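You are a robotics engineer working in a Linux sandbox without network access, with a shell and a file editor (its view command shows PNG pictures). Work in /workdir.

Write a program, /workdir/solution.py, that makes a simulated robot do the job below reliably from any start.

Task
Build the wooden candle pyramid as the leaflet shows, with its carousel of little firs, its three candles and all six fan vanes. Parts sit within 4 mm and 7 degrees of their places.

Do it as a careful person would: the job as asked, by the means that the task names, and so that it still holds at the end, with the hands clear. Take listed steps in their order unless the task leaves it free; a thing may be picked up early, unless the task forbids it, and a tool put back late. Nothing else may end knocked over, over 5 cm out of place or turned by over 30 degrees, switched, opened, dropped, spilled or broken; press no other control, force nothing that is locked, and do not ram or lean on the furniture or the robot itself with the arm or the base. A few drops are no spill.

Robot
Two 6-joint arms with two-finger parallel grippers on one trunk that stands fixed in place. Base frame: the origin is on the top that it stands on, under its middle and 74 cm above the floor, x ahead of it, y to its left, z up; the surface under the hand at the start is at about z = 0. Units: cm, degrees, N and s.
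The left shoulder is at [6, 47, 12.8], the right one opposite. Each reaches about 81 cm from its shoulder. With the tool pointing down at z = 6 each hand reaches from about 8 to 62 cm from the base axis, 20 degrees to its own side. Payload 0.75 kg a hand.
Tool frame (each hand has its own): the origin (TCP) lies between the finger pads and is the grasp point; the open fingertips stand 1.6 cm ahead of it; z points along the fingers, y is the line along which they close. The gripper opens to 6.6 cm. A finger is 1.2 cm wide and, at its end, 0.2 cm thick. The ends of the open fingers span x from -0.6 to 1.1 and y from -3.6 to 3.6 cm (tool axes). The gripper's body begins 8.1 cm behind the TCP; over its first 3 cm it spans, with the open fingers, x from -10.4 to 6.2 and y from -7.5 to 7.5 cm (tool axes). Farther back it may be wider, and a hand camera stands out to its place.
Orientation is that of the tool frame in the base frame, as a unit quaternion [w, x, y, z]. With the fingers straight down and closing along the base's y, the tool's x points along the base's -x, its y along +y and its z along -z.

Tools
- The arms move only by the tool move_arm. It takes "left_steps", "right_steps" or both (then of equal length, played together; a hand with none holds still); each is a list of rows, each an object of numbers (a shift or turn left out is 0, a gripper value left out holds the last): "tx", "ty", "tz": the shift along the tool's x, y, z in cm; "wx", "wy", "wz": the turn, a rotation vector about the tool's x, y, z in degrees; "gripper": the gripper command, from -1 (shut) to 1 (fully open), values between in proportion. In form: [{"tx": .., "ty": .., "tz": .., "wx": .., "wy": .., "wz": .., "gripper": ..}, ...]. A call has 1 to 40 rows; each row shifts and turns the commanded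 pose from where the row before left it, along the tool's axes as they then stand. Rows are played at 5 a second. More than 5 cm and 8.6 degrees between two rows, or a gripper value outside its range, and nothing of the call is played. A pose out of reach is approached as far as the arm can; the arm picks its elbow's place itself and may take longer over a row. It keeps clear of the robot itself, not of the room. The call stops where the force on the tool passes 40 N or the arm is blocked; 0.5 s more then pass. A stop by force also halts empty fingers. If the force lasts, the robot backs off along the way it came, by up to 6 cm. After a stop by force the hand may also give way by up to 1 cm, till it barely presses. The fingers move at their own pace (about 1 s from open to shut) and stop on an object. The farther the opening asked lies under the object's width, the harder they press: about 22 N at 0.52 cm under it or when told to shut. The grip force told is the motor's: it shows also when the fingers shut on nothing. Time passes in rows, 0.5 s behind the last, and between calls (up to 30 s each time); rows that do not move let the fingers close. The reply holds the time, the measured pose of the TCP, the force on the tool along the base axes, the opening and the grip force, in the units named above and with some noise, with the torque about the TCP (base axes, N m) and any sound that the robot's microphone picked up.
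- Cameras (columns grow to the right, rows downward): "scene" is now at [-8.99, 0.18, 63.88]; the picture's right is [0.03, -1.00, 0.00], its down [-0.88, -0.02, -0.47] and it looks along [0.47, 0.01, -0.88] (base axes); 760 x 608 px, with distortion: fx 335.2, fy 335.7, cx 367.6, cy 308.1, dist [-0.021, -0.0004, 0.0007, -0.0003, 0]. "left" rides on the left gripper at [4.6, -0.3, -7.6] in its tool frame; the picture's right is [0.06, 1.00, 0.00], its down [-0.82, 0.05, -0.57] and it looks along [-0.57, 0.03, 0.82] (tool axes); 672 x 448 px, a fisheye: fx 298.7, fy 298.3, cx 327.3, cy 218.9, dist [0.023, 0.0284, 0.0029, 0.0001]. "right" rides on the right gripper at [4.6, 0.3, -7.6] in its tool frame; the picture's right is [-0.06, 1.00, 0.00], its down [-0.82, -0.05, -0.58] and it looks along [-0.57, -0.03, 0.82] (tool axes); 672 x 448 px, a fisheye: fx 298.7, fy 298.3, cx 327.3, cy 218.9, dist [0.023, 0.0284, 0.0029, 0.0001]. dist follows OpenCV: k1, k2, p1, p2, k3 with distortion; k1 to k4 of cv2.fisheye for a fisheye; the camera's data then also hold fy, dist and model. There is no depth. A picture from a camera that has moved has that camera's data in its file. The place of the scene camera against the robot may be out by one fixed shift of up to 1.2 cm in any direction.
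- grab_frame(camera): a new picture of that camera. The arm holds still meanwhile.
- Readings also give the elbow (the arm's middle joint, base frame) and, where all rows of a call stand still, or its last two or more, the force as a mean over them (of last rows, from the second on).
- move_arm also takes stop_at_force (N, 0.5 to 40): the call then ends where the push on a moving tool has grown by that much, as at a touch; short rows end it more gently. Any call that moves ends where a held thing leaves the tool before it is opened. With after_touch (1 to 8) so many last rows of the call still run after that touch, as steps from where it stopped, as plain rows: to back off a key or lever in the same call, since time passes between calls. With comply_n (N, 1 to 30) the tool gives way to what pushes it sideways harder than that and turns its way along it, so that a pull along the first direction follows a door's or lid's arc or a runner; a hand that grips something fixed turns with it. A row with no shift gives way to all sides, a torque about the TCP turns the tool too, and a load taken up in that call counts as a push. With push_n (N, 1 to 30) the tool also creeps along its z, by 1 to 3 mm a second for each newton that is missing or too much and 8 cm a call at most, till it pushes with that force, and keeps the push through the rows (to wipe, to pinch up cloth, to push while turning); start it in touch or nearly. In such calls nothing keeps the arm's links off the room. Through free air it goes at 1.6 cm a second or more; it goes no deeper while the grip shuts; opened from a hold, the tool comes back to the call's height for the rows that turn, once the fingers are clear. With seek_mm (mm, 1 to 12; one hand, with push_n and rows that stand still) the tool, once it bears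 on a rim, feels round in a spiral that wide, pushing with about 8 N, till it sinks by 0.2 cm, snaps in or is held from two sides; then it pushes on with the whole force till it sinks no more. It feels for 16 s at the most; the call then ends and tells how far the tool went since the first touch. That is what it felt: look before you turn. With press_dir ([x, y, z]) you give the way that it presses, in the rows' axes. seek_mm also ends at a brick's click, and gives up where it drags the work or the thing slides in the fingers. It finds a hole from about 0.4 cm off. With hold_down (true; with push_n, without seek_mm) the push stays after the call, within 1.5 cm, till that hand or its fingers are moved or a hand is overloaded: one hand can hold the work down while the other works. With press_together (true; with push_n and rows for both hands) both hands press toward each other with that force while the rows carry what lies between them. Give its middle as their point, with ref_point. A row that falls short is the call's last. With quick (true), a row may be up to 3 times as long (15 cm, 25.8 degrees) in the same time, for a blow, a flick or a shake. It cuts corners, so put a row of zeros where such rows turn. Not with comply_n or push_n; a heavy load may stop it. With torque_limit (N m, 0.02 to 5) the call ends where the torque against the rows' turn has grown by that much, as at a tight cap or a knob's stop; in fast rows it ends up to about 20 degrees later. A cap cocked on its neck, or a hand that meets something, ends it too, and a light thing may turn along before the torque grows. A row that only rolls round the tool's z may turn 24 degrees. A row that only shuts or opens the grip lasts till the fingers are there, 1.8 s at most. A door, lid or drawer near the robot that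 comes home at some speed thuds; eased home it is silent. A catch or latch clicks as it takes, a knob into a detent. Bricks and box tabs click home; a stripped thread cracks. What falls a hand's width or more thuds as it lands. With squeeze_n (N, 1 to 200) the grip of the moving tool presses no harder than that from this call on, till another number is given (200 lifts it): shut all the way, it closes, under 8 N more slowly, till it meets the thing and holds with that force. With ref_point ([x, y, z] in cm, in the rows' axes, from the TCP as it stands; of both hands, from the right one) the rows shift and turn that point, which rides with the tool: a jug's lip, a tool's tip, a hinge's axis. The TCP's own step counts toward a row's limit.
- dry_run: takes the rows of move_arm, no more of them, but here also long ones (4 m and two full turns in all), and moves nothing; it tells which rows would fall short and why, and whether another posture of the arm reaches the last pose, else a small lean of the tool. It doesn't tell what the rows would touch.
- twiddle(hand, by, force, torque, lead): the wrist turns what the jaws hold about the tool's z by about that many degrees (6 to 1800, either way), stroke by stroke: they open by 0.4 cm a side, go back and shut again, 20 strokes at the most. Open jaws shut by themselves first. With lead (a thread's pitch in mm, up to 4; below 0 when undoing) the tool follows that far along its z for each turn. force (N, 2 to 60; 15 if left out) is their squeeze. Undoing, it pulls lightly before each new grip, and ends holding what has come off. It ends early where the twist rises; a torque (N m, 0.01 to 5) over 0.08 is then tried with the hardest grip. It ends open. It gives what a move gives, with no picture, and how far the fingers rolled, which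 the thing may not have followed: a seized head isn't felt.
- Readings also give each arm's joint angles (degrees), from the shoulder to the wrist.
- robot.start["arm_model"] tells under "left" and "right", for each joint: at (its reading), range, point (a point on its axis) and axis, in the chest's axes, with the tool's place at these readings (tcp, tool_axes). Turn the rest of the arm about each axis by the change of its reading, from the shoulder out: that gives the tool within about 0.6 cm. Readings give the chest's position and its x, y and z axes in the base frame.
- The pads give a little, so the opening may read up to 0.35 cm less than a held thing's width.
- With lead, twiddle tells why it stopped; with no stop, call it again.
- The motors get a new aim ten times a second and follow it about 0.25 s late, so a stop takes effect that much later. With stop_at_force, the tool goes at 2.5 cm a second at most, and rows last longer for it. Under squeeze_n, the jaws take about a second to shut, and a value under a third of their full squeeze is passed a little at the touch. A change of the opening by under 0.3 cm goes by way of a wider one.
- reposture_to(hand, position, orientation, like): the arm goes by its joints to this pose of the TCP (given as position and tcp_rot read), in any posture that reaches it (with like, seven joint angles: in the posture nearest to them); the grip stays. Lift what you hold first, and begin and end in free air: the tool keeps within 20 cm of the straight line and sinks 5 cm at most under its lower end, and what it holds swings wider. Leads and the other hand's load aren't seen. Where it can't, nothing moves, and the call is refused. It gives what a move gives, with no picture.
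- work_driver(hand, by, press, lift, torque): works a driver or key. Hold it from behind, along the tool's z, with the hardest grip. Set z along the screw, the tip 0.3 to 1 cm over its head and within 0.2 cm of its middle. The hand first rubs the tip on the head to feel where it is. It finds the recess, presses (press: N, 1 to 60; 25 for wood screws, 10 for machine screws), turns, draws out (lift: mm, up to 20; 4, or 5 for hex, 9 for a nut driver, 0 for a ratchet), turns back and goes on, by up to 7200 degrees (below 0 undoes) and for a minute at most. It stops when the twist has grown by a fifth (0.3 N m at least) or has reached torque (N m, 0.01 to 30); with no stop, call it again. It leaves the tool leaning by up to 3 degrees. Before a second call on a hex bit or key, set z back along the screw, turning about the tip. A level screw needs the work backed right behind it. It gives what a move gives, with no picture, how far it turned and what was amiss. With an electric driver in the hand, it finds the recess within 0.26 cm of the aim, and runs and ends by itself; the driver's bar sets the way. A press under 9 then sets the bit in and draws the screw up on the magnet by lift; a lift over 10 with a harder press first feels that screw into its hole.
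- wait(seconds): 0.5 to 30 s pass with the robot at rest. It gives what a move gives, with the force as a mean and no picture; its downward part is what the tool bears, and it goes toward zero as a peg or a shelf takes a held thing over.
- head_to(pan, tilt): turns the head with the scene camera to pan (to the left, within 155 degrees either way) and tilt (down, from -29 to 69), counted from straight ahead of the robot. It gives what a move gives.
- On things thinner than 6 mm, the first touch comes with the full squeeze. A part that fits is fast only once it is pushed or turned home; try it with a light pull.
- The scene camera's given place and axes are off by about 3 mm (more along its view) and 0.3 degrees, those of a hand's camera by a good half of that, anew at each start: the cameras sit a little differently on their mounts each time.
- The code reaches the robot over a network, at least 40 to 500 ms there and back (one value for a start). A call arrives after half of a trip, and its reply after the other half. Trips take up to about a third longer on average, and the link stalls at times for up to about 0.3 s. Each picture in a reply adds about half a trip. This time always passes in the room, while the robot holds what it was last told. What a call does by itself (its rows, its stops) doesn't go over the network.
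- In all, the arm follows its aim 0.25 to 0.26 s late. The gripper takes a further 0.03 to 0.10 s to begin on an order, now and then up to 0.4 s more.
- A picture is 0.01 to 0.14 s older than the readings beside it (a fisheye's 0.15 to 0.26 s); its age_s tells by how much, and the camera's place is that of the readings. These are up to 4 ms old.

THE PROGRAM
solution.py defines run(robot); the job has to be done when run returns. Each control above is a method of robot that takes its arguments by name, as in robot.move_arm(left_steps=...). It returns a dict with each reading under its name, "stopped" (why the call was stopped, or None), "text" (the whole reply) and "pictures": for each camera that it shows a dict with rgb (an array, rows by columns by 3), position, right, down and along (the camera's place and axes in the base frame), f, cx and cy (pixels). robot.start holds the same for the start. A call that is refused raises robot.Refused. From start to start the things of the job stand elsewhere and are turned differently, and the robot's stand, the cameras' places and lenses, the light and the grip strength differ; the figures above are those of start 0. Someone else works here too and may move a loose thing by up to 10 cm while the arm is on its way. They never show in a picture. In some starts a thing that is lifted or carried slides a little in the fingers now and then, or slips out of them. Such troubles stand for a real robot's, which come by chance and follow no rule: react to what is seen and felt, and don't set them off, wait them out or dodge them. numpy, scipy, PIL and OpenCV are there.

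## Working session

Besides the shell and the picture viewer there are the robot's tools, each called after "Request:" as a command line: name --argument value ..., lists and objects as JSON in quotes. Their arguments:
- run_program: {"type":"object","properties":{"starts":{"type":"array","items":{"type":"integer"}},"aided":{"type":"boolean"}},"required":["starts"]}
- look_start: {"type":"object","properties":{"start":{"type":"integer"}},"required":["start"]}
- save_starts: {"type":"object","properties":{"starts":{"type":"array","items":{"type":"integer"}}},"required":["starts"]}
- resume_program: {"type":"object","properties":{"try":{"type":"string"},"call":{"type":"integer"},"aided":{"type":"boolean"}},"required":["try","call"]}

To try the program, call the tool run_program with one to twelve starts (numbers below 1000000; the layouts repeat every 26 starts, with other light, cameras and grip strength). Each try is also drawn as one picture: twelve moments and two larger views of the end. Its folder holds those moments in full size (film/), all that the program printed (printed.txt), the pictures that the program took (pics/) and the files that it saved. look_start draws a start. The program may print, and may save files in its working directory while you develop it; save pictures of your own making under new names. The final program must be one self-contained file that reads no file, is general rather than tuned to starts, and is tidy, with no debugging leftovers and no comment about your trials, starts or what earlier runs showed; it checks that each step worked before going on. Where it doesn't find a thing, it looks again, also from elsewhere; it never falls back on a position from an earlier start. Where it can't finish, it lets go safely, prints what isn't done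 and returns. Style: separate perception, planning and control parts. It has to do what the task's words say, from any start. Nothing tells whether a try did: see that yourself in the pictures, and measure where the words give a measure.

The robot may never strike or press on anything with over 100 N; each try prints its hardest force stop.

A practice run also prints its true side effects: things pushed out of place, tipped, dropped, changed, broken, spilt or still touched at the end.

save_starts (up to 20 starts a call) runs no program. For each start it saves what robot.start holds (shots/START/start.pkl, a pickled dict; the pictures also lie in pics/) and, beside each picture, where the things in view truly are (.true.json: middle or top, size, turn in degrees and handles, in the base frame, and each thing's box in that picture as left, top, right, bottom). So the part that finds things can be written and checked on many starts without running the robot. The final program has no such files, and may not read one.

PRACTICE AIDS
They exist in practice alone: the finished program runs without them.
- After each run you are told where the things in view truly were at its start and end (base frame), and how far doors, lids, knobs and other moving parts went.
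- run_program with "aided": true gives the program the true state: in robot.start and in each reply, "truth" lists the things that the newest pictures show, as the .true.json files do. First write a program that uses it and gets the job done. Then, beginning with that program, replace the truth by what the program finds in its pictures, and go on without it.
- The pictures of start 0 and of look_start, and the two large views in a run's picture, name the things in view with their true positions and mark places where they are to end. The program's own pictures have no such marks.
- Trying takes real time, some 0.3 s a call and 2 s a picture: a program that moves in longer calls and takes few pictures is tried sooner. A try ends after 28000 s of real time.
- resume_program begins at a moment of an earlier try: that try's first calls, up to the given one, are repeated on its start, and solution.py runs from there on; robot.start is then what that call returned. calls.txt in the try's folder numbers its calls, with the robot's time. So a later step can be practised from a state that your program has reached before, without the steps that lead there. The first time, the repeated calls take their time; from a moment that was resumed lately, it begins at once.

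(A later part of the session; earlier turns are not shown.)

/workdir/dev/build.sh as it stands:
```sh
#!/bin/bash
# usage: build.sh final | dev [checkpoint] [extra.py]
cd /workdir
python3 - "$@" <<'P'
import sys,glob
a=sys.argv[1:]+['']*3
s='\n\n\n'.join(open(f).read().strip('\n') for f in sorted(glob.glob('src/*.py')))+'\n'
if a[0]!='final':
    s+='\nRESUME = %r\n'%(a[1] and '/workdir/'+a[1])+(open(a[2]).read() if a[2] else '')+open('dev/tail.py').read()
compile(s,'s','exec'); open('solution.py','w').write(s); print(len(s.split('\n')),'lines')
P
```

```bash
cd /workdir; cat src/25_parts.py src/35_search.py
```

```text
# ======================================================================================
# Perception 2: the catalogue of the kit, its surroundings and the hand
# ======================================================================================

ROUND = 0               # the symmetry of a turned part
RACK_PITCH = 5.28
MAT_HALF = np.array([17.5, 36.5])
UPRIGHT = np.eye(4)
LOOSE = (0.04, 1.5, 2)  # the play of a part in a rack or a slot


class Kind:
    """One sort of thing. Its origin is at the foot of its axis, and z is up when it is fitted.

    paint: its main material; symmetry: the turn about z after which it looks the same;
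    rests: its poses on a table, the usual one first; grips: the places to hold it;
    sockets: the places where other things go into or onto it.
    """

    def __init__(self, name, shape, paint, symmetry, rests=(UPRIGHT,), grips=(), sockets=(),
                 grain=0.4):
        self.name, self.shape, self.paint, self.symmetry = name, shape.done(), paint, symmetry
        self.rests, self.grips, self.sockets = rests, grips, sockets
        self.cloud = shape.surface(grain)
        self.sample = self.cloud[::len(self.cloud) // 60 + 1]
        self.twins = np.array([turn(angle * Z) for angle in range(0, 360, symmetry or 10)])


class Grip:
    """A place where the pads can hold a part, with the part's width there.

    depth: how far ahead of the TCP it is held; pitch: the hand's best lean from the part's
    axis; spins: the turns about that axis that suit; roll: a turn of it about the part's x.
    """

    def __init__(self, point, width, cost=0.0, depth=0.6, pitch=35, spins=(0,), roll=0):
        self.frame, self.width, self.cost = pose(point, rot(roll * X)), width, cost
        self.pad, self.pitch, self.spins = np.array([0.33, 0, depth]), pitch, spins


class Socket:
    """Where a kind of part sits when it is home, and how far it travels in contact before.

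    play: the sigmas of its shift, lean and spin there; turns: whether it spins freely;
    droop: by how much it tips under its own weight.
    """

    def __init__(self, kind, place, travel, yaw=0, play=(0.02, 0.5, 2), turns=False, droop=0):
        self.kind, self.pose, self.travel = kind, pose(place, rot(yaw * Z)), travel
        shift, lean, spin = play
        self.spread, self.turns = (shift, shift, 0.05, lean, lean, spin), turns
        self.droop = pivot(travel / 2 * Z, droop * Y)


def lying(height, tilt=90):
    return pose(height * Z, rot(tilt * Y))


def spindle_kind():
    shape = Shape()
    shape.lathe([(0.25, 0), (0.39, 0.3), (0.39, 17.2), (0.25, 17.5)], BRASS)
    return Kind('spindle', shape, BRASS, ROUND, [lying(0.4)],
                [Grip(7.5 * Z, 0.8), Grip(10 * Z, 0.8, 0.4), Grip(13 * Z, 0.8, 1)]
                + [Grip(z * Z, 0.8, 2 + abs(z - 9) / 2, 1.3) for z in (7.5, 9, 11, 13)],
                [Socket(DISC, 3 * Z, 14.5, play=(0.03, 1, 10), turns=True),
                 Socket(HUB, 15.6 * Z, 1.9, play=(0.03, 3, 10), turns=True)])


def pillar_kind():
    shape = Shape()
    peg = [(0.25, 0), (0.38, 0.35), (0.38, 1.3)]
    half = [(0.8, 1.3), (0.8, 2.46), (0.6, 2.88), (0.73, 3.29), (0.6, 3.85), (0.76, 5.3)]
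    shape.lathe(peg, BEECH)
    shape.lathe(half + [(r, 12.1 - z) for r, z in half[::-1]], NAVY)
    shape.lathe([(r, 12.1 - z) for r, z in peg[::-1]], BEECH)
    return Kind('pillar', shape, NAVY, ROUND, [lying(0.8)],
                [Grip(z * Z, 1.6, cost + extra, depth) for z, cost in ((6.05, 0), (10.2, 1))
                 for depth, extra in ((0.6, 0), (1.05, 2))])


def candle_kind():
    shape = Shape()
    shape.lathe([(0.55, 0), (0.7, 0.3), (0.7, 5.79), (0.2, 6.5)], WHITE)
    return Kind('candle', shape, WHITE, ROUND, [lying(0.7), UPRIGHT],
                [Grip(4 * Z, 1.4), Grip(5 * Z, 1.4, 0.3)]
                + [Grip(z * Z, 1.4, 2, 1.1) for z in (1, 2.5, 4, 5)])


def fir_kind():
    shape = Shape()
    shape.lathe([(0.16, 0), (0.29, 0.25), (0.29, 0.78)], BEECH)
    shape.lathe([(1.235, 0.78), (1.235, 1.57), (0.815, 2.42), (1.03, 2.42), (0.49, 3.73),
                 (0.735, 3.73), (0.09, 5.4)], GREEN)
    return Kind('fir', shape, GREEN, ROUND, [UPRIGHT, lying(0.12, 36), lying(1.56, 103.3)],
                [Grip(1.6 * Z, 2.45, depth=1.15), Grip(2.8 * Z, 2.0, 1.5, depth=1.0)])


def vane_kind():
    shape = Shape()
    shape.box((-0.68, 0.68), (-0.215, 0.215), (0, 2.48), BEECH)
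    shape.box((0.6, 1.5), (-0.215, 0.215), (1.45, 2.48), BEECH)
    shape.box((1.46, 3.49), (-0.585, 0.585), (1.42, 2.53), BEECH)
    blade = [(x, side * y, z) for x, y in ((3.47, 0.6), (9.1, 2.11), (10.09, 1.62), (10.47, 0.1))
             for side in (-1, 1) for z in (-0.13, 0.13)]
    shape.block(apply(pose(1.98 * Z, rot(30.3 * X)), blade), BEECH)
    rests = [pose(height * Z, rot(pitch * Y) @ rot(roll * X)) for roll, pitch, height in VANE_RESTS]
    places = ((0.15, 2.2, 0.45, 0, 0), (2.35, 2, 1.17, 2, 0), (2.35, 2, 1.11, 3, 90),
              (2.35, 2, 1.11, 3, -90), (2.35, 2, 1.17, 3, 180), (0.15, 2, 0.45, 3, 180))
    grips = [Grip((x, 0, z), width, cost + spin / 150, 1.1, 0, [spin], roll)
             for (x, z, width, cost, roll), spin in product(places, (0, 180))]
    return Kind('vane', shape, BEECH, 360, rests, grips)


def hub_kind():
    shape = Shape()
    shape.lathe([(2.9, 0.03), (2.9, 2.42)], BEECH)
    shape.lathe([(0.37, 2.42), (0.66, 3.2), (0.585, 4.06), (0.06, 4.82)], BRASS)
    for angle in range(0, 360, 60):
        shape.slot((1.05, 2.46), (-0.24, 0.24), 2.42, turn(angle * Z))
    return Kind('hub', shape, BEECH, 60, [UPRIGHT, lying(2.9), lying(3.72, 139.8)],
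                [Grip(1.5 * Z, 5.8, spins=range(0, 60, 10))],
                [Socket(VANE, polar(1.79, a, 1.07), 1.35, a, (0.02, 1, 0.7), droop=2.6)
                 for a in range(0, 360, 60)])


def disc_kind():
    shape = Shape()
    shape.lathe([(4.78, 0.03), (4.78, 1.19)], WHITE)
    shape.lathe([(1.0, 1.19), (1.0, 2.8)], WHITE)
    shape.hole(2.8 * Z, 0.42)
    for angle in (0, 120, 240):
        shape.hole(polar(3.21, angle, 1.19), 0.315)
    return Kind('disc', shape, WHITE, 120, grips=[Grip(2.35 * Z, 2.0, 0, 1.0, 50, range(0, 120, 10))],
                sockets=[Socket(FIR, polar(3.21, a, 0.46), 0.73) for a in (0, 120, 240)])


def yoke_kind():
    shape = Shape()
    shape.lathe([(1.4, 0.03), (1.4, 2.8)], RED)
    shape.hole(2.8 * Z, 0.465)
    for angle in (0, 120, 240):
        shape.box((1.25, 5.56), (-0.69, 0.69), (0.1, 1.0), RED, turn(angle * Z))
        shape.lathe([(1.2, 0.03), (1.2, 1.11)], RED, polar(6.61, angle))
        shape.hole(polar(6.61, angle, 1.11), 0.44)
    return Kind('yoke', shape, RED, 120, grips=[Grip(2.2 * Z, 2.8, 0, 0.9, 35, range(0, 120, 10))])


def base_kind():
    shape = Shape()
    shape.block([polar(10.8, a, z) for a in range(0, 360, 60) for z in (0.07, 2)], WALNUT)
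    shape.lathe([(1.095, 2), (1.095, 3.4)], BRASS)
    shape.hole(3.4 * Z, 0.41)
    sockets = [Socket(SPINDLE, 0.4 * Z, 3.0, play=(0.02, 0.7, 0.1)),
               Socket(YOKE, 11.5 * Z, 6.4, 60, (0.08, 0.3, 1))]
    for angle in (0, 120, 240):
        shape.lathe([(1.18, 2), (1.18, 3.58)], BRASS, polar(8.31, angle))
        shape.hole(polar(8.31, angle, 3.58), 0.72)
        shape.hole(polar(6.61, angle + 60, 2), 0.39)
        sockets += [Socket(CANDLE, polar(8.31, angle, 2.03), 1.55),
                    Socket(PILLAR, polar(6.61, angle + 60, 0.72), 1.28)]
    return Kind('base', shape, WALNUT, 120, sockets=sockets, grain=0.6)


def rack_kind(name, paint, size, contents):
    """A bar with a row of holes; contents lists (kind, depth of its hole)."""
    length, width, height = size
    shape, sockets = Shape(), []
    shape.box((-length / 2, length / 2), (-width / 2, width / 2), (0.07, height), paint)
    for i, (kind, depth) in enumerate(contents):
        mouth = np.array([(i - (len(contents) - 1) / 2) * RACK_PITCH, 0.93 * (kind is VANE), height])
        sockets.append(Socket(kind, mouth - depth * Z, depth, 90, LOOSE, droop=3.5 * (kind is VANE)))
        if kind is VANE:
            shape.slot((-0.24, 0.24), (-0.71, 0.71), 0, pose(mouth))
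        elif kind is FIR:
            shape.hole(mouth, 0.31)
    return Kind(name, shape, paint, 360, sockets=sockets, grain=0.7)


def mat_kind():
    shape = Shape()
    shape.box(*zip(-MAT_HALF, MAT_HALF), (0, 0.07), FELT)
    return Kind('mat', shape, FELT, 180, grain=20)


def surroundings_kind():
    """What stands round the mat: the leaflet on its stand and the kits to either side."""
    shape = Shape()
    shape.block([(x, y, z) for y in (-22.2, 20.5) for x, z in ((17, 0), (30.6, 27.5), (31, 0))],
                CLUTTER, edges=False)
    for xs, ys, height in (((-17, 17), (-46, -40.5), 1.5), ((-15, 15), (-75, -50), 9.5),
                           ((16, 32), (-75, -53), 28), ((-17, 2), (55, 75), 9),
                           ((0, 16), (60, 75), 28), ((-18, 18), (-50, -37.5), 0.1)):
        shape.box(xs, ys, (0, height), CLUTTER, edges=False)
    return Kind('surroundings', shape, CLUTTER, 360, grain=1.0)


def trunk_kind():
    """The fixed parts of the robot: the post of its head and the feet of its arms."""
    shape = Shape()
    shape.lathe([(5.2, 0), (5.2, 4.5), (4.3, 12)], BLACK, 0.4 * X)
    shape.block([polar(3, a, z) + x * X for a in range(0, 360, 45) for x, z in ((0, 12), (-11, 52))],
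                BLACK, edges=False)
    for y in (-47, 47):
        shape.lathe([(10.3, 0), (10.3, 1.2), (6.8, 1.2), (6.8, 8), (5.5, 16)], BLACK,
                    np.array([6, y, 0]))
    return Kind('trunk', shape, BLACK, 360, grain=0.9)


@lru_cache(maxsize=None)
def hand_shape(width):
    """The gripper at this opening, in the tool's axes. Only its fingers have edges."""
    shape = Shape()
    for side in (-1, 1):
        tip = [(x, y, 1.616) for x in (-0.117, 0.874) for y in (0, 0.17)]
        root = [(x, y, -5) for x in (-2.523, 2.15) for y in (0.665, 3.155)]
        knuckle = [(x, y, z) for y in (0.685, 2.9) for x, z in (
            (2, -3.8), (2.9, -4.9), (2.9, -5.7), (2.1, -7.9), (-1.9, -7.9), (-2.55, -5.6),
            (-2.47, -4.9))]
        for corners, edges in ((tip + root, True), (knuckle, False)):
            shape.block((np.array(corners) + width / 2 * Y) * (1, side, 1), BLACK, edges)
    shape.rows = [row for row in shape.rows if row[2] > -4.8]
    shape.box((-2.6, 2.6), (-7.5, 7.5), (-10.6, -8.1), BLACK, edges=False)
    shape.box((2.6, 6.2), (-1.8, 1.8), (-10, -8.1), BLACK, edges=False)
    shape.block([(x, y, z) for y in (-2.7, 2.7) for x, z in (
        (-2.6, -12), (-8.5, -9.6), (-10.4, -10.2), (-11, -12.8), (-7, -14.4), (-2.6, -14))],
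        BLACK, edges=False)
    shape.block([polar(3.6, a, z) for a in range(0, 360, 45) for z in (-22.5, -10.6)],
                BLACK, edges=False)
    return shape.done()


VANE_RESTS = [(-31, 9.3, 0.2), (151, 5.2, 2.8), (-90, -9.6, 0.33), (90, -9.6, 0.33)]
PILLAR, CANDLE, FIR, VANE = pillar_kind(), candle_kind(), fir_kind(), vane_kind()
HUB, DISC, YOKE = hub_kind(), disc_kind(), yoke_kind()
SPINDLE = spindle_kind()
WHEELS = (DISC, YOKE, HUB)      # held by something round, they may roll between the pads
BASE, MAT, SURROUNDINGS, TRUNK = base_kind(), mat_kind(), surroundings_kind(), trunk_kind()
RACKS = (rack_kind('vane rack', WALNUT, (30, 4.2, 2.6), [(VANE, 1.35)] * 6),
         rack_kind('candle rack', BEECH, (30, 4, 2), [(FIR, 0.78)] * 3 + [(CANDLE, 1.4)] * 3),
         rack_kind('pillar rack', BEECH, (19.9, 4.4, 2.6), [(PILLAR, 1.3)] * 3 + [(SPINDLE, 2.0)]))

# The leaflet's steps after the base: which parts, and how many.
LEAFLET = {SPINDLE: 1, DISC: 1, FIR: 3, PILLAR: 3, YOKE: 1, CANDLE: 3, HUB: 1, VANE: 6}
# ======================================================================================
# Perception 4: the things on the table, and finding them in a picture
# ======================================================================================

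ZONE = np.array([(-6, -37), (73, 55)])      # the part of the table that is searched
ON_TABLE = (0.5, 0.5, 0.03, 0.6, 0.6, 10)   # sigmas of a pose, along and about the room's axes
PROPPED = (0.5, 0.5, 0.4, 12, 12, 12)
FLAT = (0.3, 0.3, 0.01, 0.02, 0.02, 2)
PADS = pose((0.33, 0, 1))                   # where the fingers hold, in the tool's axes
IN_HAND = (0.25, 0.03, 0.25, 1, 6, 1)       # sigmas of a held part, along and about those axes
ROLLING = np.diag([0, 0, 0, 0, 0, 3]) ** 2  # what a held wheel adds to that, in its own axes


class Thing:
    """A thing and what is believed of its pose, relative to what bears or holds it."""

    halo = 0.05
    meant_for = None        # the socket that it was picked up for

    def __init__(self, kind, where, spread=ON_TABLE, host=None, socket=None):
        self.kind = kind
        self.put(where, spread, host, socket)

    def put(self, where, spread, host=None, socket=None, about=None):
        """Believe it to be at this pose, to within sigmas in given axes, its socket's or the room's."""
        self.host, self.socket, self.spread = host, socket, spread
        if about is None:
            about = where @ pose(min(socket.travel, 2) / 2 * Z) if socket else pose(where[:3, 3])
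        self.rolls = spread is IN_HAND and self.kind in WHEELS
        self.link = Link(inverse(host.pose) @ where if host else where,
                         covariance(spread, about, where) + self.rolls * ROLLING)

    @property
    def shape(self):
        return self.kind.shape

    @property
    def chain(self):
        return (self.host.chain if self.host else []) + [self.link]

    @property
    def pose(self):
        return chain_pose(self.chain)

    @property
    def middle(self):
        return apply(self.pose, self.shape.middle)

    @property
    def cloud(self):
        return apply(self.pose, self.kind.cloud)

    @property
    def sample(self):
        return apply(self.pose, self.kind.sample)


def in_zone(points):
    return ((points[:, :2] > ZONE[0]) & (points[:, :2] < ZONE[1])).all(1)


def seated(host, socket):
    """A new part that sits home in a socket."""
    return Thing(socket.kind, host.pose @ socket.pose @ socket.droop, socket.spread, host, socket)


def patches(view, shape, place):
    """The outlines of a shape's solids and holes in a view: (height, paint, polygon)."""
    facing = (view.pose[:3, 3] - apply(place, shape.middle)) @ place[:3, 2] > 0
    groups = list(zip(shape.corners, shape.paints)) + [(rim, HOLE) for rim in shape.holes if facing]
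    points = apply(place, np.vstack([corners for corners, _ in groups]))
    pixels = np.clip(view.project(points), -2000, 3000).astype(np.float32)
    ahead = apply(inverse(view.pose), points)[:, 2] > 0.5
    ends = np.cumsum([len(corners) for corners, _ in groups])
    spans = [slice(end - len(corners), end) for (corners, _), end in zip(groups, ends)]
    return [(points[span, 2].max() + 0.05 * (paint == HOLE), paint, cv2.convexHull(pixels[span])[:, 0])
            for (_, paint), span in zip(groups, spans) if ahead[span].all()]


def painted(all_patches, size, origin=(0, 0)):
    """An image of the patches' paints, with 255 where there is none."""
    image = np.full((size[1], size[0]), 255, np.uint8)
    for _, paint, polygon in sorted(all_patches, key=lambda patch: patch[0]):
        cv2.fillConvexPoly(image, np.round((polygon - origin) * 16).astype(np.int32), paint, 8, 4)
    return image


def grown(mask, pixels):
    disc = cv2.getStructuringElement(cv2.MORPH_ELLIPSE, (2 * pixels + 1,) * 2)
    return cv2.dilate(mask.astype(np.uint8), disc) > 0


def overlap(a, b, margin=-0.1):
    """The share of one thing that lies inside another, or within a margin round it."""
    return (b.shape.distances(apply(inverse(b.pose), a.cloud[::5])) < margin).mean()


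def clash(a, b):
    """Whether two things would have to share their space."""
    return overlap(a, b) > 0.12 or (a.kind is b.kind and np.linalg.norm(a.middle - b.middle) < 1.5)


class Search:
    """Finds things in a view, by the colours that its known things do not account for."""

    def __init__(self, view, refuted=()):
        self.view, self.refuted = view, refuted
        self.matches, self.drawn, self.scores = {}, {}, {}

    def match(self, paint):
        """From 0 to 1 for each pixel: how much it looks like this material."""
        if paint not in self.matches:
            self.matches[paint] = self.likeness(paint).astype(np.float32)
        return self.matches[paint]

    def likeness(self, paint):
        colours = self.view.smooth / self.view.white
        if paint == HOLE:
            grey = self.view.smooth.mean(2)
            patch = np.ones((25, 25) if self.view.fisheye else (7, 7))
            around = cv2.morphologyEx(grey, cv2.MORPH_CLOSE, patch)
            return np.clip(6 * (around - grey) / (around + 20) - 0.3, 0, 1)
        match = paint_match(colours, paint)
        if paint == BEECH:
            return match * np.interp(colours.mean(2), (0.42, 0.55), (0.48, 1))
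        if paint == NAVY and (felt := self.match(FELT) > 0.5).any():
            blue = colour_features(colours)[..., 1]
            return np.maximum(np.interp(blue - np.median(blue[felt]), (0.05, 0.13), (0, 1)),
                              match - self.match(FELT))
        return match

    def sketch(self, without=None):
        """An image of the known things' paints, with 255 where there is none."""
        for thing, (shape, chain) in self.view.things.items():
            if thing not in self.drawn:
                self.drawn[thing] = patches(self.view, shape, chain_pose(chain))
        return painted([patch for thing in self.view.things for patch in self.drawn[thing]
                        if patch[1] != without], self.view.size)

    def plain_white(self):
        """The leaflet and the bare table, but for bright ridges such as a candle makes there."""
        scenery, grey = self.sketch(), self.view.smooth.mean(2)
        patch = np.ones((50, 50) if self.view.fisheye else (12, 12))
        relief = grey / (cv2.morphologyEx(grey, cv2.MORPH_OPEN, patch) + 1)
        ridges = (relief > 1.09) & (relief < 1.5) & ~grown((scenery != 255) | (self.match(WHITE) < 0.1), 7)
        return grown(scenery >= CLUTTER, 3 + 3 * self.view.fisheye) & (self.match(WHITE) > 0.3) & ~ridges

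    def evidence(self, kind):
        """For each of a kind's materials, an image from -1 (not it) to 1 (it, unaccounted for)."""
        known, least = self.sketch(without=FELT), 0.3
        accounted = (known == CLUTTER) | (known == BLACK) | (self.match(BLACK) - self.match(FELT) > 0.3)
        if kind is CANDLE:
            accounted |= self.plain_white()
            least = np.maximum(least, 0.8 * self.match(WHITE))
        for paint in {NAVY, GREEN} - {kind.paint}:
            accounted |= grown(self.match(paint) - self.match(FELT) > 0.4, 1)
        for paint in set(np.unique(known)) - {255, CLUTTER, BLACK}:
            accounted |= grown(known == paint, 2 + 2 * self.view.fisheye) & (self.match(paint) > least)
        return {paint: np.where(accounted, np.float32(-0.1), 2 * self.match(paint) - 1)
                for paint in kind.shape.paints} | {HOLE: (2 * self.match(HOLE) - 1) * (known == 255)}

    def seeds(self, kind, maps):
        """The patches of the picture that may be such a thing: (middle, half size)."""
        mask = (maps[kind.paint] > 0).astype(np.uint8)
        if kind is DISC:
            mask = grown((maps[HOLE] > 0) & (cv2.blur(mask * 1.0, (25, 25)) > 0.75), 5)
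        else:
            mask = cv2.morphologyEx(mask, cv2.MORPH_OPEN, np.ones((2, 2)))
        _, _, stats, middles = cv2.connectedComponentsWithStats(mask.astype(np.uint8))
        spots = self.view.on_level(middles, 1)
        areas = stats[:, 4] * (np.linalg.norm(spots - self.view.pose[:3, 3], axis=1)
                               / self.view.focal[0]) ** 2
        full = np.prod(np.sort(np.ptp(kind.cloud, axis=0))[1:])
        wanted = in_zone(spots) & (areas > 0.05 * full * (kind is not DISC)) & (areas < 12 * full)
        wanted[0] = False
        return [(middles[i], stats[i, 2:4] / 2) for i in np.argsort(-areas) if wanted[i]][:30]

    def slide(self, kind, where, maps, reach):
        """Shift a pose over the table, by up to reach px, to where the colours suit it best."""
        own = patches(self.view, kind.shape, where)
        if not own:
            return -1.0, where
        corners = np.vstack([polygon for _, _, polygon in own])
        rim = int(np.clip(0.05 * np.ptp(corners, axis=0).max(), 2, 8))
        origin = np.floor(corners.min(0)).astype(int) - rim - 1
        size = np.ceil(corners.max(0)).astype(int) + rim + 2 - origin
        if size.max() > 700:
            return -1.0, where
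        sketch = painted(own, size, origin)
        body = sketch != 255
        ring = grown(body, rim + 1) & ~grown(body, 1)
        reach = np.broadcast_to(reach, 2).astype(int)
        crop = np.float32([[1, 0, reach[0] - origin[0]], [0, 1, reach[1] - origin[1]]])
        scores = 0
        for paint in set(np.unique(sketch)) - {255}:
            weights = (sketch == paint) / body.sum()
            if paint == HOLE:
                weights *= (0.5 if kind is DISC else 0.15) / weights.sum()
            if paint == kind.paint:
                weights = 0.7 * weights - 0.3 * ring / ring.sum()
            region = cv2.warpAffine(maps[paint], crop, (size + 2 * reach).tolist(),
                                    flags=cv2.INTER_NEAREST)
            scores = scores + cv2.matchTemplate(region, weights.astype(np.float32), cv2.TM_CCORR)
        _, score, _, best = cv2.minMaxLoc(scores)
        middle = apply(where, kind.shape.middle)
        target = self.view.on_level(self.view.project(middle) + best - reach, middle[2])[0]
        return score, shifted(where, target - middle)

    def guesses(self, kind, maps, seed, rests):
        """The best few poses for a thing at a seed, as (score, pose, its sigmas)."""
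        middle, half = seed
        best = []
        for rest, spread in rests:
            tried = []
            span = kind.symmetry if rest[2, 2] > 0.999 else 360
            for yaw in np.arange(0, max(span, 1), 10 if kind in LEAFLET else 6):
                where = turn(yaw * Z) @ rest
                centre = apply(where, kind.shape.middle)
                where = shifted(where, self.view.on_level(middle, centre[2])[0] - centre)
                tried.append(self.slide(kind, where, maps, np.minimum(half, 60) + 3))
            best += [(*self.slide(kind, where, maps, 4), spread)
                     for _, where in sorted(tried, key=lambda guess: -guess[0])[:2]]
        return [guess for guess in best if guess[0] > max(0.1, max(g[0] for g in best) - 0.2)]

    def propped(self, kind, where):
        """A pose that looks much like a flat one, but rests on the known things that it covers."""
        points, lifts = apply(where, kind.sample), np.arange(0, 5, 0.2)
        rays = self.view.pose[:3, 3] - points
        rays /= rays[:, 2:]
        clear = self.view.unhidden(np.vstack(points + lifts[:, None, None] * rays))
        needs = lifts[clear.reshape(len(lifts), -1).argmax(0)] * self.shows(kind, points)
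        if np.sum(needs > 0.3) < 2:
            return None
        offsets = points - points.mean(0)
        slopes = np.array(list(product(np.linspace(-0.6, 0.6, 25), repeat=2)))
        planes = slopes @ offsets[:, :2].T
        heights = (np.where(needs > 0, needs, -points[:, 2]) - planes).max(1)
        lowest = np.argmin(heights + 0.5 * (slopes ** 2).sum(1))
        lifted = points + (heights[lowest] + planes[lowest, :, None]) * rays
        tilt = Rotation.align_vectors(lifted - lifted.mean(0), offsets)[0].as_matrix()
        return pose(lifted.mean(0), tilt) @ shifted(where, -points.mean(0))

    def shows(self, kind, points):
        """At which points in the room the picture has one of a kind's materials."""
        return np.max([self.match_at(paint, points) for paint in set(kind.shape.paints)], 0) > 0.5

    def match_at(self, paint, points):
        columns, rows = np.clip(self.view.project(points).round(), 0, self.view.size - 1).astype(int).T
        return self.match(paint)[rows, columns]

    def judge(self, thing, maps):
        """Fit a supposed thing to the edges, and score how well edges and colours suit it."""
        self.view.add(thing)
        fit([(self.view, thing)], [thing.link], (5, 3, 2))
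        edges = Outline(self.view, thing).support()
        del self.view.things[thing]
        colours = self.slide(thing.kind, thing.pose, maps, 0)[0]
        self.scores[thing] = (min(edges + colours, 0.3 + 3 * colours, 0.2 + 3 * edges)
                              - 0.12 * self.oddity(thing))
        return self.scores[thing]

    def oddity(self, thing):
        """How many points speak against a supposed thing, whatever the picture shows."""
        count = sum(clash(thing, other) for other in self.refuted)
        if thing.kind in LEAFLET and not thing.socket:
            count += angle_between(thing.pose[2, :3], thing.kind.rests[0][2, :3]) > 20
            count += thing.spread is PROPPED
            count += 2 * any(overlap(thing, other) > 0.02 for other in self.neighbours(thing))
            count += 9 * (thing.cloud[:, 2].min() > 1.5
                          and not any(overlap(thing, other, 0.8) for other in self.neighbours(thing)))
        return count

    def neighbours(self, thing):
        return [other for other in self.view.things
                if isinstance(other, Thing) and other not in (thing, thing.host)]

    def accept(self, thing, least):
        """Add a supposed thing to the view if it has room and the picture bears it out."""
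        if (self.judge(thing, self.evidence(thing.kind)) > least
                and not any(clash(thing, other) for other in self.neighbours(thing))):
            self.view.add(thing)
        return thing in self.view.things

    def find(self, kind, count=1):
        """Up to count new things of a kind that lie about on the table."""
        rests = [(rest, ON_TABLE if kind in LEAFLET else FLAT) for rest in kind.rests]
        if kind is FIR:
            rests += [(lying(0.75, 63), PROPPED)]
        if kind is CANDLE:
            rests += [(pose(2 * Z), ON_TABLE)]      # on its rack or on the base
        maps = self.evidence(kind)
        hopefuls = [Thing(kind, where, spread) for seed in self.seeds(kind, maps) * (count > 0)
                    for _, where, spread in self.guesses(kind, maps, seed, rests)]
        hopefuls += [Thing(kind, self.slide(kind, where, maps, 4)[1], PROPPED) for flat in hopefuls
                     if kind in LEAFLET and (where := self.propped(kind, flat.pose)) is not None]
        found, least = [], 0.35 if kind in RACKS else 0.7
        for thing in sorted(hopefuls, key=lambda thing: -self.judge(thing, maps)):
            if len(found) < count and self.scores[thing] > least and self.accept(thing, least):
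                found.append(thing)
        return found + (self.find(kind, count - len(found)) if 0 < len(found) < count else [])

    def find_racked(self, kind):
        """A rack with the parts that stand in it, the rack turned the way that suits best."""
        groups = [[]]
        for rack in self.find(kind):
            del self.view.things[rack]
            for yaw in (0, 180):
                group = [Thing(kind, rack.pose @ turn(yaw * Z), FLAT)]
                self.accept(group[0], -9)
                group += [part for part in (seated(group[0], socket) for socket in kind.sockets)
                          if self.accept(part, 0.7 if part.kind in (FIR, VANE) else -0.5)]
                groups.append(group)
                for thing in group:
                    self.view.things.pop(thing, None)
        best = max(groups, key=lambda group: sum(max(self.scores[t] - 0.4, 0) for t in group))
        for thing in best:
            self.view.add(thing)
        return best

    def find_mat(self):
        """The mat and what stands round it."""
        grid = np.stack(np.meshgrid(*map(np.arange, *ZONE), [0], indexing='ij'), -1)[:, :, 0]
        pixels = self.view.project(grid.reshape(-1, 3)).reshape(*grid.shape[:2], 2)
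        colours = self.view.colours(pixels) / self.view.white
        cover = cv2.blur(paint_match(colours, FELT) - paint_match(colours, WHITE), (73, 35),
                         borderType=cv2.BORDER_CONSTANT)
        if cover.max() < 0.2:
            return []
        mat = Thing(MAT, pose(grid.reshape(-1, 3)[cover.argmax()]), (1, 1, *FLAT[2:]))
        self.view.add(mat)
        fit([(self.view, mat)], [mat.link], (8, 5, 3))
        surroundings = Thing(SURROUNDINGS, mat.pose, FLAT, mat)
        self.view.add(surroundings)
        return [mat, surroundings]
```

```bash
cd /workdir; ls -la . src; ls -la dev | head -30; grep -n "merits" src/40_world.py solution.py; for d in runs/*; do echo -n "$d:$(find $d -type f | wc -l) "; done
```

```text
.:
total 160
drwxr-xr-x   8 agent agent   4096 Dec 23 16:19 .
drwxr-xr-x  22 root  root    4096 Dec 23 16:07 ..
drwxr-xr-x   7 agent agent   4096 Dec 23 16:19 dev
drwxr-xr-x   2 agent agent   4096 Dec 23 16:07 pics
drwxr-xr-x 201 agent agent   4096 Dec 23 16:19 runs
drwxr-xr-x  28 agent agent   4096 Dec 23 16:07 shots
-rw-r--r--   1 agent agent 130439 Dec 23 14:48 solution.py
drwxr-xr-x   2 agent agent   4096 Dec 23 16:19 src
drwxr-xr-x   3 agent agent   4096 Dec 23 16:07 start0

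src:
total 160
drwxr-xr-x 2 agent agent  4096 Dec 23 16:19 .
drwxr-xr-x 8 agent agent  4096 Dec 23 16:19 ..
-rw-r--r-- 1 agent agent   447 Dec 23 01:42 00_head.py
-rw-r--r-- 1 agent agent  3640 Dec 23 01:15 10_geometry.py
-rw-r--r-- 1 agent agent  4496 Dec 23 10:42 12_kinematics.py
-rw-r--r-- 1 agent agent  2165 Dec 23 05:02 15_paint.py
-rw-r--r-- 1 agent agent  8054 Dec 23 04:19 20_shape.py
-rw-r--r-- 1 agent agent 11638 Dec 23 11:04 25_parts.py
-rw-r--r-- 1 agent agent 11955 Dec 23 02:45 30_view.py
-rw-r--r-- 1 agent agent 17050 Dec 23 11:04 35_search.py
-rw-r--r-- 1 agent agent 15897 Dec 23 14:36 40_world.py
-rw-r--r-- 1 agent agent 29183 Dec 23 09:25 50_plan.py
-rw-r--r-- 1 agent agent  7114 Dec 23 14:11 60_arm.py
-rw-r--r-- 1 agent agent 12646 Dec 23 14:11 70_steps.py
-rw-r--r-- 1 agent agent  6132 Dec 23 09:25 80_job.py
total 304
drwxr-xr-x 7 agent agent 4096 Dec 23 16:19 .
drwxr-xr-x 8 agent agent 4096 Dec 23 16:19 ..
-rwxr-xr-x 1 agent agent  452 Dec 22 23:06 build.sh
-rw-r--r-- 1 agent agent 2694 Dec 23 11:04 dbg.py
-rw-r--r-- 1 agent agent 2060 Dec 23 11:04 e.py
-rw-r--r-- 1 agent agent 1937 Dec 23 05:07 e2.py
-rw-r--r-- 1 agent agent  413 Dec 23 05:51 ed.py
-rw-r--r-- 1 agent agent  921 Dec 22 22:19 ex1.py
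-rw-r--r-- 1 agent agent 1807 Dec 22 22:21 ex2.py
-rw-r--r-- 1 agent agent 1527 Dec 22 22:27 ex3.py
-rw-r--r-- 1 agent agent 3524 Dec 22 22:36 ex4.py
-rw-r--r-- 1 agent agent 3058 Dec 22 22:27 ex_lib.py
drwxr-xr-x 2 agent agent 4096 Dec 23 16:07 layouts
-rwxr-xr-x 1 agent agent  389 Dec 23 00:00 lg.sh
-rw-r--r-- 1 agent agent 1242 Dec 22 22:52 load.py
-rw-r--r-- 1 agent agent 5876 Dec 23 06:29 mock.py
-rw-r--r-- 1 agent agent 6095 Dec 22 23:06 old_job.py
-rw-r--r-- 1 agent agent 4133 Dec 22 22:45 pparts.py
-rw-r--r-- 1 agent agent 6463 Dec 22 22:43 pshapes.py
drwxr-xr-x 2 agent agent 4096 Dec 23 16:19 src_bak_0550
drwxr-xr-x 2 agent agent 4096 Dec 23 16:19 src_bak_0800
drwxr-xr-x 2 agent agent 4096 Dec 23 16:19 src_bak_1150
drwxr-xr-x 2 agent agent 4096 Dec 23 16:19 src_bak_1450
-rw-r--r-- 1 agent agent  529 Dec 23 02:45 stats.py
-rw-r--r-- 1 agent agent  912 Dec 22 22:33 t1.py
-rw-r--r-- 1 agent agent  818 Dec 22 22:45 t10.py
-rw-r--r-- 1 agent agent 1581 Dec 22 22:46 t11.py
-rw-r--r-- 1 agent agent 1544 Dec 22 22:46 t12.py
-rw-r--r-- 1 agent agent 1465 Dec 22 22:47 t13.py
src/40_world.py:143:        link, start, merits = thing.link, thing.link.pose, {}
src/40_world.py:146:            merits[shift] = appraise(list(product(self.views, [thing])))[0] - abs(shift)
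src/40_world.py:147:        merits[0] = max(merits[0] + 2, 20)      # it takes a clear gain and a good fit to move it
src/40_world.py:148:        shift = max(merits, key=merits.get)
solution.py:1396:        link, start, merits = thing.link, thing.link.pose, {}
solution.py:1399:            merits[shift] = appraise(list(product(self.views, [thing])))[0] - abs(shift)
solution.py:1400:        merits[0] = max(merits[0] + 2, 20)      # it takes a clear gain and a good fit to move it
solution.py:1401:        shift = max(merits, key=merits.get)
runs/002_start1:1 runs/004_start0:5 runs/005_start24:5 runs/006_start0:5 runs/006_start2:5 runs/006_start4:5 runs/007_start23:5 runs/007_start24:5 runs/008_start3:73 runs/008_start4:170 runs/008_start7:47 runs/009_start0:27 runs/009_start1:118 runs/009_start10:120 runs/009_start2:114 runs/009_start3:16 runs/009_start5:97 runs/009_start6:105 runs/009_start7:35 runs/010_start0:203 runs/010_start11:160 runs/010_start12:167 runs/010_start14:202 runs/010_start3:52 runs/010_start7:160 runs/010_start8:164 runs/010_start9:111 runs/011_start1:146 runs/011_start10:139 runs/011_start13:155 runs/011_start15:141 runs/011_start2:55 runs/011_start4:132 runs/011_start5:148 runs/011_start6:136 runs/012_start2:6 runs/013_start16:144 runs/013_start17:133 runs/013_start18:6 runs/013_start19:134 runs/013_start20:149 runs/013_start21:155 runs/013_start22:136 runs/013_start23:155 runs/013_start24:150 runs/013_start25:139 runs/014_start260:37 runs/014_start262:135 runs/014_start263:136 runs/014_start267:36 runs/014_start268:142 runs/014_start269:137 runs/014_start271:153 runs/014_start272:146 runs/014_start274:141 runs/014_start278:142 runs/015_start260:0 runs/015_start261:0 runs/015_start264:0 runs/015_start265:0 runs/015_start266:0 runs/015_start270:0 runs/016_start260:0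 runs/016_start261:0 runs/016_start262:0 runs/016_start263:0 runs/016_start264:0 runs/016_start265:0 runs/016_start266:0 runs/016_start268:0 runs/016_start269:0 runs/016_start270:0 runs/017_start267:0 runs/017_start273:0 runs/017_start275:0 runs/017_start276:0 runs/017_start277:0 runs/017_start279:0 runs/017_start280:0 runs/017_start281:0 runs/018_start282:0 runs/018_start283:0 runs/018_start284:0 runs/018_start285:0 runs/018_start286:0 runs/018_start287:0 runs/018_start288:0 runs/018_start289:0 runs/018_start290:0 runs/018_start291:0 runs/019_start292:0 runs/019_start293:0 runs/019_start294:0 runs/019_start295:0 runs/019_start296:0 runs/019_start297:0 runs/019_start298:0 runs/019_start299:0 runs/019_start300:0 runs/019_start301:0 runs/019_start302:0 runs/019_start303:0 runs/020_start282:0 runs/020_start283:0 runs/020_start285:0 runs/020_start287:0 runs/020_start291:0 runs/020_start293:0 runs/020_start297:0 runs/020_start300:0 runs/021_start302:0 runs/021_start304:0 runs/021_start305:0 runs/021_start306:0 runs/021_start307:0 runs/021_start308:0 runs/021_start309:0 runs/021_start310:0 runs/021_start311:0 runs/021_start312:0 runs/021_start313:0 runs/021_start328:0 runs/022_start302:0 runs/023_start302:0 runs/023_start319:0 runs/023_start320:0 runs/023_start321:0 runs/023_start324:0 runs/023_start325:0 runs/023_start326:0 runs/023_start330:0 runs/023_start332:0 runs/023_start336:0 runs/023_start338:0 runs/023_start354:0 runs/024_start360:0 runs/024_start361:0 runs/024_start362:0 runs/024_start363:0 runs/024_start364:0 runs/024_start365:0 runs/024_start366:0 runs/024_start367:0 runs/024_start368:0 runs/024_start369:0 runs/024_start370:0 runs/024_start371:0 runs/025_start372:0 runs/025_start373:0 runs/025_start374:0 runs/025_start375:0 runs/025_start376:0 runs/025_start377:0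 runs/025_start378:0 runs/025_start379:0 runs/025_start380:0 runs/025_start381:0 runs/025_start382:0 runs/025_start383:0 runs/026_start378:0 runs/027_start378:0 runs/028_start384:0 runs/028_start385:0 runs/028_start386:0 runs/028_start387:0 runs/028_start388:0 runs/028_start389:0 runs/028_start390:0 runs/028_start391:0 runs/028_start392:0 runs/028_start393:0 runs/028_start394:0 runs/028_start395:0 runs/mock_0:2 runs/mock_1:2 runs/mock_10:2 runs/mock_11:2 runs/mock_12:2 runs/mock_13:2 runs/mock_14:2 runs/mock_15:2 runs/mock_16:2 runs/mock_17:2 runs/mock_18:2 runs/mock_19:2 runs/mock_2:2 runs/mock_20:2 runs/mock_21:2 runs/mock_22:2 runs/mock_23:2 runs/mock_24:2 runs/mock_25:2 runs/mock_3:2 runs/mock_4:2 runs/mock_5:2 runs/mock_6:2 runs/mock_7:2 runs/mock_8:2 runs/mock_9:2 
```

```bash
cd /workdir; ls dev dev/src_bak_1450 dev/src_bak_1150 | tr '\n' ' '; cp solution.py dev/final_1450.py; cat dev/tail.py dev/x_cap.py dev/lg.sh; du -sh runs/0{08,09,10,11,13,14}* | tr '\n' ' '
```

```text
dev: build.sh dbg.py e.py e2.py ed.py ex1.py ex2.py ex3.py ex4.py ex_lib.py layouts lg.sh load.py mock.py old_job.py pparts.py pshapes.py src_bak_0550 src_bak_0800 src_bak_1150 src_bak_1450 stats.py t1.py t10.py t11.py t12.py t13.py t14.py t15.py t16.py t17.py t18.py t19.py t2.py t20.py t21.py t22.py t23.py t24.py t25.py t26.py t27.py t28.py t29.py t3.py t30.py t31.py t32.py t4.py t40.py t41.py t42.py t43.py t44.py t45.py t46.py t47.py t4b.py t5.py t6.py t7.py t8.py t9.py tail.py util.py x_cap.py x_dry.py x_vane.py  dev/src_bak_1150:  dev/src_bak_1450: 

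# ---------------------------------------------------------------- development wrapper
import pickle as _pk, time as _tm, os as _os, traceback as _tb, io as _io
np.set_printoptions(precision=2, suppress=True, linewidth=200)
_LOG = open('log.txt', 'w'); _S = dict(n=0, t=0, k=0, truth=None, B=None, moves=[])
def note(*a): print('[%d %.0fs]' % (_S['n'], _S['t']), *a, file=_LOG, flush=True)
class Proxy:
    def __init__(s, r): s._r = r; s.start = r.start; s.Refused = r.Refused
    def __getattr__(s, name):
        f = getattr(s._r, name)
        def g(**kw):
            _S['n'] += 1
            o = f(**kw); _S['t'] = o.get('t', _S['t'])
            if o.get('truth'): _S['truth'] = o['truth']
            if name == 'move_arm':
                side = 'left' if 'left_steps' in kw else 'right'; rows = kw[side + '_steps']
                c = _S.get(side)
                if c is None: c = pose(s.start[side + '_position'], Rotation.from_quat(np.roll(s.start[side + '_tcp_rot'], -1)).as_matrix())
                _S['cmds'] = [(c := nudged(c, np.array([r.get(k, 0) for k in ('tx', 'ty', 'tz', 'wx', 'wy', 'wz')]))) for r in rows]
                _S[side] = pose(o[side + '_position'], Rotation.from_quat(np.roll(o[side + '_tcp_rot'], -1)).as_matrix()) if o['stopped'] else c
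                opt = {k: v for k, v in kw.items() if 'steps' not in k and k != 'press_dir'}
                _S['last'] = '%s n%d %s g%s F%s w%.2f gf%s %s' % (side[0], len(rows), opt or '', [round(r['gripper'], 2) for r in rows if 'gripper' in r], o[side + '_wrist_force'], o[side + '_gripper_width'], o[side + '_grasp_force'], o['stopped'] or '')
                extra = [l for l in o['text'].split('\n') if not l.startswith(('left_', 'right_', 'chest', 'head', 't:'))]
                if extra: _S['last'] += ' | ' + ' '.join(extra)[:400]
            return o
        return g
def _wrap(cls, name, after=None, before=None):
    f = getattr(cls, name, None)
    if f is None: return
    def g(*a, **k):
        b = before(*a, **k) if before else None
        t0 = _tm.process_time(); r = f(*a, **k); _S['cpu'] = _tm.process_time() - t0
        if after: after(r, b, *a, **k)
        return r
    setattr(cls, name, g)
def _nm(t): return t.kind.name if isinstance(t, Thing) else t.side
def _desc(t): return '%s@%s tilt%.1f yaw%.0f' % (t.kind.name, t.pose[:3, 3], angle_between(t.pose[:3, 2], Z), heading(t.pose[:3, 0]))
_KINDS = {k.name: k for k in (*LEAFLET, *RACKS, BASE, MAT, SURROUNDINGS, TRUNK)}
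class _P(_pk.Pickler):
    def persistent_id(s, o):
        if isinstance(o, Kind): return ('k', o.name)
        if isinstance(o, Socket): return [('s', k.name, k.sockets.index(o)) for k in _KINDS.values() if o in k.sockets][0]
        if isinstance(o, Proxy): return ('r',)
        if isinstance(o, type) and globals().get(o.__name__) is o and not o.__module__.startswith('scipy'): return ('c', o.__name__)
        if isinstance(o, Shape):
            for k in _KINDS.values():
                if k.shape is o: return ('h', k.name)
            return ('w', round(2 * abs(o.corners[0][0, 1]), 2))
        if isinstance(o, np.ndarray) and o.ndim == 3 and o.shape[0] > 400:
            return ('i', cv2.imencode('.png', o)[1].tobytes()) if o.dtype == np.uint8 else ('n',)
class _U(_pk.Unpickler):
    def persistent_load(s, p):
        return {'k': lambda: _KINDS[p[1]], 's': lambda: _KINDS[p[1]].sockets[p[2]], 'r': lambda: _S.get('robot'), 'c': lambda: globals()[p[1]], 'h': lambda: _KINDS[p[1]].shape,
                'w': lambda: hand_shape(p[1]), 'n': lambda: None, 'i': lambda: cv2.imdecode(np.frombuffer(p[1], np.uint8), 1)}[p[0]]()
def _dump(name, o):
    _os.makedirs('dbg', exist_ok=True)
    with open('dbg/' + name + '.pkl', 'wb') as f: _P(f).dump(o)
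def _truth(t):
    T = _S['truth']; T = (T['things'] if isinstance(T, dict) else T) or []
    c = [x for x in T if x['name'].split()[-1] == t.kind.name]
    if not c: return ''
    x = min(c, key=lambda x: np.linalg.norm(x['centre'] - t.middle))
    return 'TRUE %s tilt%s yaw%s z%s est%s' % (x['centre'], x['tilt'], x['yaw'], x['foot_top_z'], t.middle)
def _send(r, b, s, aims, width=None, **k):
    _S['moves'].append(dict(n=_S['n'], side=s.side, aim=s.kin.read_joints(aims[-1]), read=s.kin.read_joints(s.read), aims=np.array([s.kin.read_joints(a) for a in aims]), cmd=np.array([s.kin.read_joints(a) for a in _S['cmds']])))
    note('   mv', _S['last'], 'at', s.pose[:3, 3])
def _mv(m): return m and '%s %s w%.2f cost %.2f %s q %s' % (_desc(m.part), m.arm.side, m.width, m.cost, 'to %s' % m.goal.where[:3, 3] + ('' if m.goal.socket else ' RELAY'), [m.arm.kin.solve(h).round() for h in m.hands])
def _hooks():
    _wrap(Arm, 'send', _send)
    _wrap(Setback, '__init__', lambda r, b, s, *a: note('SETBACK', *a, '|', _S.get('last')))
    _wrap(Arm, 'follow', lambda r, b, s, path, *a, **k: note('      miss', s.kin.forward(path[-1])[:3, 3] - s.pose[:3, 3], 'dq', path[-1] - s.joints))
    _wrap(Arm, 'settle', lambda r, b, s, *a, **k: note('  settled', r))
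    _wrap(Arm, 'stir', lambda r, b, s, *a, **k: note('  stirred', s.pose[:3, 3] - b), lambda s, *a: s.pose[:3, 3])
    _wrap(Eyes, 'discover', lambda r, b, s, v: len(b) < len(s.world.things) and note('discover', [_desc(t) for t in s.world.things if t not in b], 'cpu%.1f' % _S['cpu']), lambda s, v: list(s.world.things))
    _wrap(Eyes, 'review', lambda r, b, *a, **k: note(' review', r and 'GONE', [_desc(t) for t in r], 'cpu%.1f' % _S['cpu']), lambda s, v, *a, **k: _dump('%04d_review' % _S['n'], (s, v)))
    _wrap(World, 'forget', lambda r, b, s, *ts: [note('FORGET', _desc(t)) for t in ts])
    _wrap(Eyes, 'register', lambda r, b, s, a, v, first: note('register', a.side, r, 'support %.2f' % support([(v, t) for t in s.landmarks()]), 'cpu%.1f' % _S['cpu']))
    _wrap(Eyes, 'calibrate', lambda r, b, s, vs: (note('calibrate', [a.kin.bias for a in s.arms], 'trim', step_between(np.eye(4), vs[-1].trim.pose), _truth(s.world.of(BASE)[0]), 'cpu%.1f' % _S['cpu']), _dump('calib', (s, vs))))
    _wrap(Eyes, 'measure', lambda r, b, s, vs, ts, *a: note('  measure', ['%s %.2f' % (_desc(t), x) for t, x in zip(ts, r)], 'trims', [step_between(np.eye(4), v.trim.pose) for v in vs], _truth(ts[0]), 'cpu%.1f' % _S['cpu']), lambda s, vs, ts, *a: a or _dump('%04d_measure' % _S['n'], (s, vs, ts, a)))
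    _wrap(Eyes, 'confirm', lambda r, b, s, v, t: note('  confirm', r, _desc(t), 'moved %.2f' % np.linalg.norm(t.middle - b), 'cpu%.1f' % _S['cpu']), lambda s, v, t: (_dump('%04d_confirm' % _S['n'], (s, v, t)), t.middle)[1])
    _wrap(Planner, 'next_move', lambda r, b, s, *a: note(' plan', _mv(r), 'cpu%.1f' % _S['cpu']))
    _wrap(Planner, 'delivery', lambda r, b, s, *a: note(' delivery', _mv(r), 'cpu%.1f' % _S['cpu']))
    _wrap(Space, 'route', lambda r, b, s, *a: (r is None or _S['cpu'] > 2) and note('  ROUTE', s.arm.side, r and len(r), 'cpu%.1f' % _S['cpu']))
    _wrap(Space, 'route', lambda r, b, s, *a: r is None and _dump('%04d_route' % _S['n'], (s, a)))
    _wrap(Router, 'plain', lambda r, b, s, m: len(s.load) and note('  CARRY x%d' % (len(s.load) // len(s.space.load)), 'lofty' if np.abs(s.start - s.space.arm.joints).max() > 0.01 else 'LOW', m, r and len(r), np.array([g for _, g in s.ends]), 'cpu%.1f' % _S['cpu']))
    _wrap(Hands, 'watch', lambda r, b, s, m: note(' watch', len(r), s.other(m.arm).pose[:3, 3]))
    _wrap(Hands, 'check_hold', lambda r, b, s, p, *a: note('  hold w%.2f' % p.host.width, 'moved in hand', step_between(nearest_twin(b, p.link.pose, p.kind.symmetry), p.link.pose)), lambda s, p, *a: p.link.pose)
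    _wrap(Hands, 'ahead', lambda r, b, s, m: note('  rel', len(r), step_between(r[0], m.part.pose)))
    _wrap(Hands, 'push', lambda r, b, s, m: note('  pushed', step_between(s.stations(m)[-1], m.part.pose), _S['last'][:40]))
    _wrap(Hands, 'fit_in', lambda r, b, s, m, w: note(' FITTED', m.part.kind.name, step_between(s.stations(m)[-1], m.part.pose), _truth(m.part)))
    _wrap(Builder, 'advance', None, lambda s, k: (note('=====', s.world.to_do()[0].name, len(s.world.built(s.world.to_do()[0])) + 1, k), _dump('ck%04d' % _S['n'], s)))
_run = run
def run(robot):
    _S['n'] = 0; _S.get('hooked') or _hooks(); _S['hooked'] = 1; robot = _S['robot'] = Proxy(robot)
    try:
        if RESUME:
            _S['n'] = int(RESUME[-8:-4]); B = _U(open(RESUME, 'rb')).load(); B.build()
        else: _run(robot)
    except Exception:
        note(_tb.format_exc()); print(_tb.format_exc()[-600:])
    _pk.dump(_S['moves'], open('moves.pkl', 'wb')); print('calls', _S['n'], 't', _S['t'])
_adv = Builder.advance
def _advance(s, k):
    if _S['t'] > 1700: raise RuntimeError('time cap')
    _adv(s, k)
Builder.advance = _advance
PATIENCE = 5
#!/bin/bash
# compact log: lg.sh run from to [grep]
sed -E "s/\| (left|right) joints allow a turn about the tool's z of: \[[^]]*\]//; s/array\(//g; s/\]\)/]/g; s/ +/ /g; s/\[ /[/g; s/ \]/]/g; s/ ,/,/g; s/g\[\] //; s/ cpu[0-9.]*//; s/([^0-9])0\./\1./g; s/, / /g" /workdir/runs/$1/log.txt | awk -v a=${2:-0} -v b=${3:-99999} '{n=substr($1,2)+0; if (n>=a && n<=b) print}' | grep -E "${4:-.}"
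48M	runs/008_start3 103M	runs/008_start4 32M	runs/008_start7 21M	runs/009_start0 116M	runs/009_start1 127M	runs/009_start10 107M	runs/009_start2 15M	runs/009_start3 98M	runs/009_start5 106M	runs/009_start6 34M	runs/009_start7 190M	runs/010_start0 167M	runs/010_start11 186M	runs/010_start12 201M	runs/010_start14 49M	runs/010_start3 172M	runs/010_start7 161M	runs/010_start8 99M	runs/010_start9 142M	runs/011_start1 142M	runs/011_start10 139M	runs/011_start13 138M	runs/011_start15 52M	runs/011_start2 126M	runs/011_start4 146M	runs/011_start5 140M	runs/011_start6 149M	runs/013_start16 135M	runs/013_start17 1.6M	runs/013_start18 121M	runs/013_start19 145M	runs/013_start20 137M	runs/013_start21 133M	runs/013_start22 167M	runs/013_start23 152M	runs/013_start24 129M	runs/013_start25 35M	runs/014_start260 119M	runs/014_start262 124M	runs/014_start263 33M	runs/014_start267 140M	runs/014_start268 139M	runs/014_start269 150M	runs/014_start271 148M	runs/014_start272 136M	runs/014_start274 153M	runs/014_start278 
```

```bash
cd /workdir; rm -rf runs/0{08,09,10,11,13}_start*/dbg; cp src/*.py dev/src_bak_1450/; sed -i 's/1700/2000/' dev/x_cap.py; dev/build.sh dev "" dev/x_cap.py
cat > dev/mont.py <<'E'
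import sys,glob,json,cv2,numpy as np
run,a,b=sys.argv[1],int(sys.argv[2]),int(sys.argv[3]); cols=int(sys.argv[4]) if len(sys.argv)>4 else 4
W=1600//cols; H=W*2//3; tiles=[]
for f in sorted(glob.glob('/workdir/runs/%s/pics/*.png'%run),key=lambda s:int(s.split('/')[-1].split('_')[0])):
    n=int(f.split('/')[-1].split('_')[0])
    if not a<=n<=b: continue
    im=cv2.imread(f); im=(255*(im/255.)**.75).astype(np.uint8)
    im=im[130:400,200:605] if 'scene' in f else im[::-1,::-1]
    t=cv2.resize(im,(W,H),interpolation=cv2.INTER_AREA); cv2.putText(t,f.split('/')[-1][:-4],(4,16),0,.5,(0,255,255),1); tiles.append(t)
while len(tiles)%cols: tiles.append(0*tiles[0])
cv2.imwrite('/tmp/a.png',np.vstack([np.hstack(tiles[i:i+cols]) for i in range(0,len(tiles),cols)]))
E
```

```text
2835 lines
```

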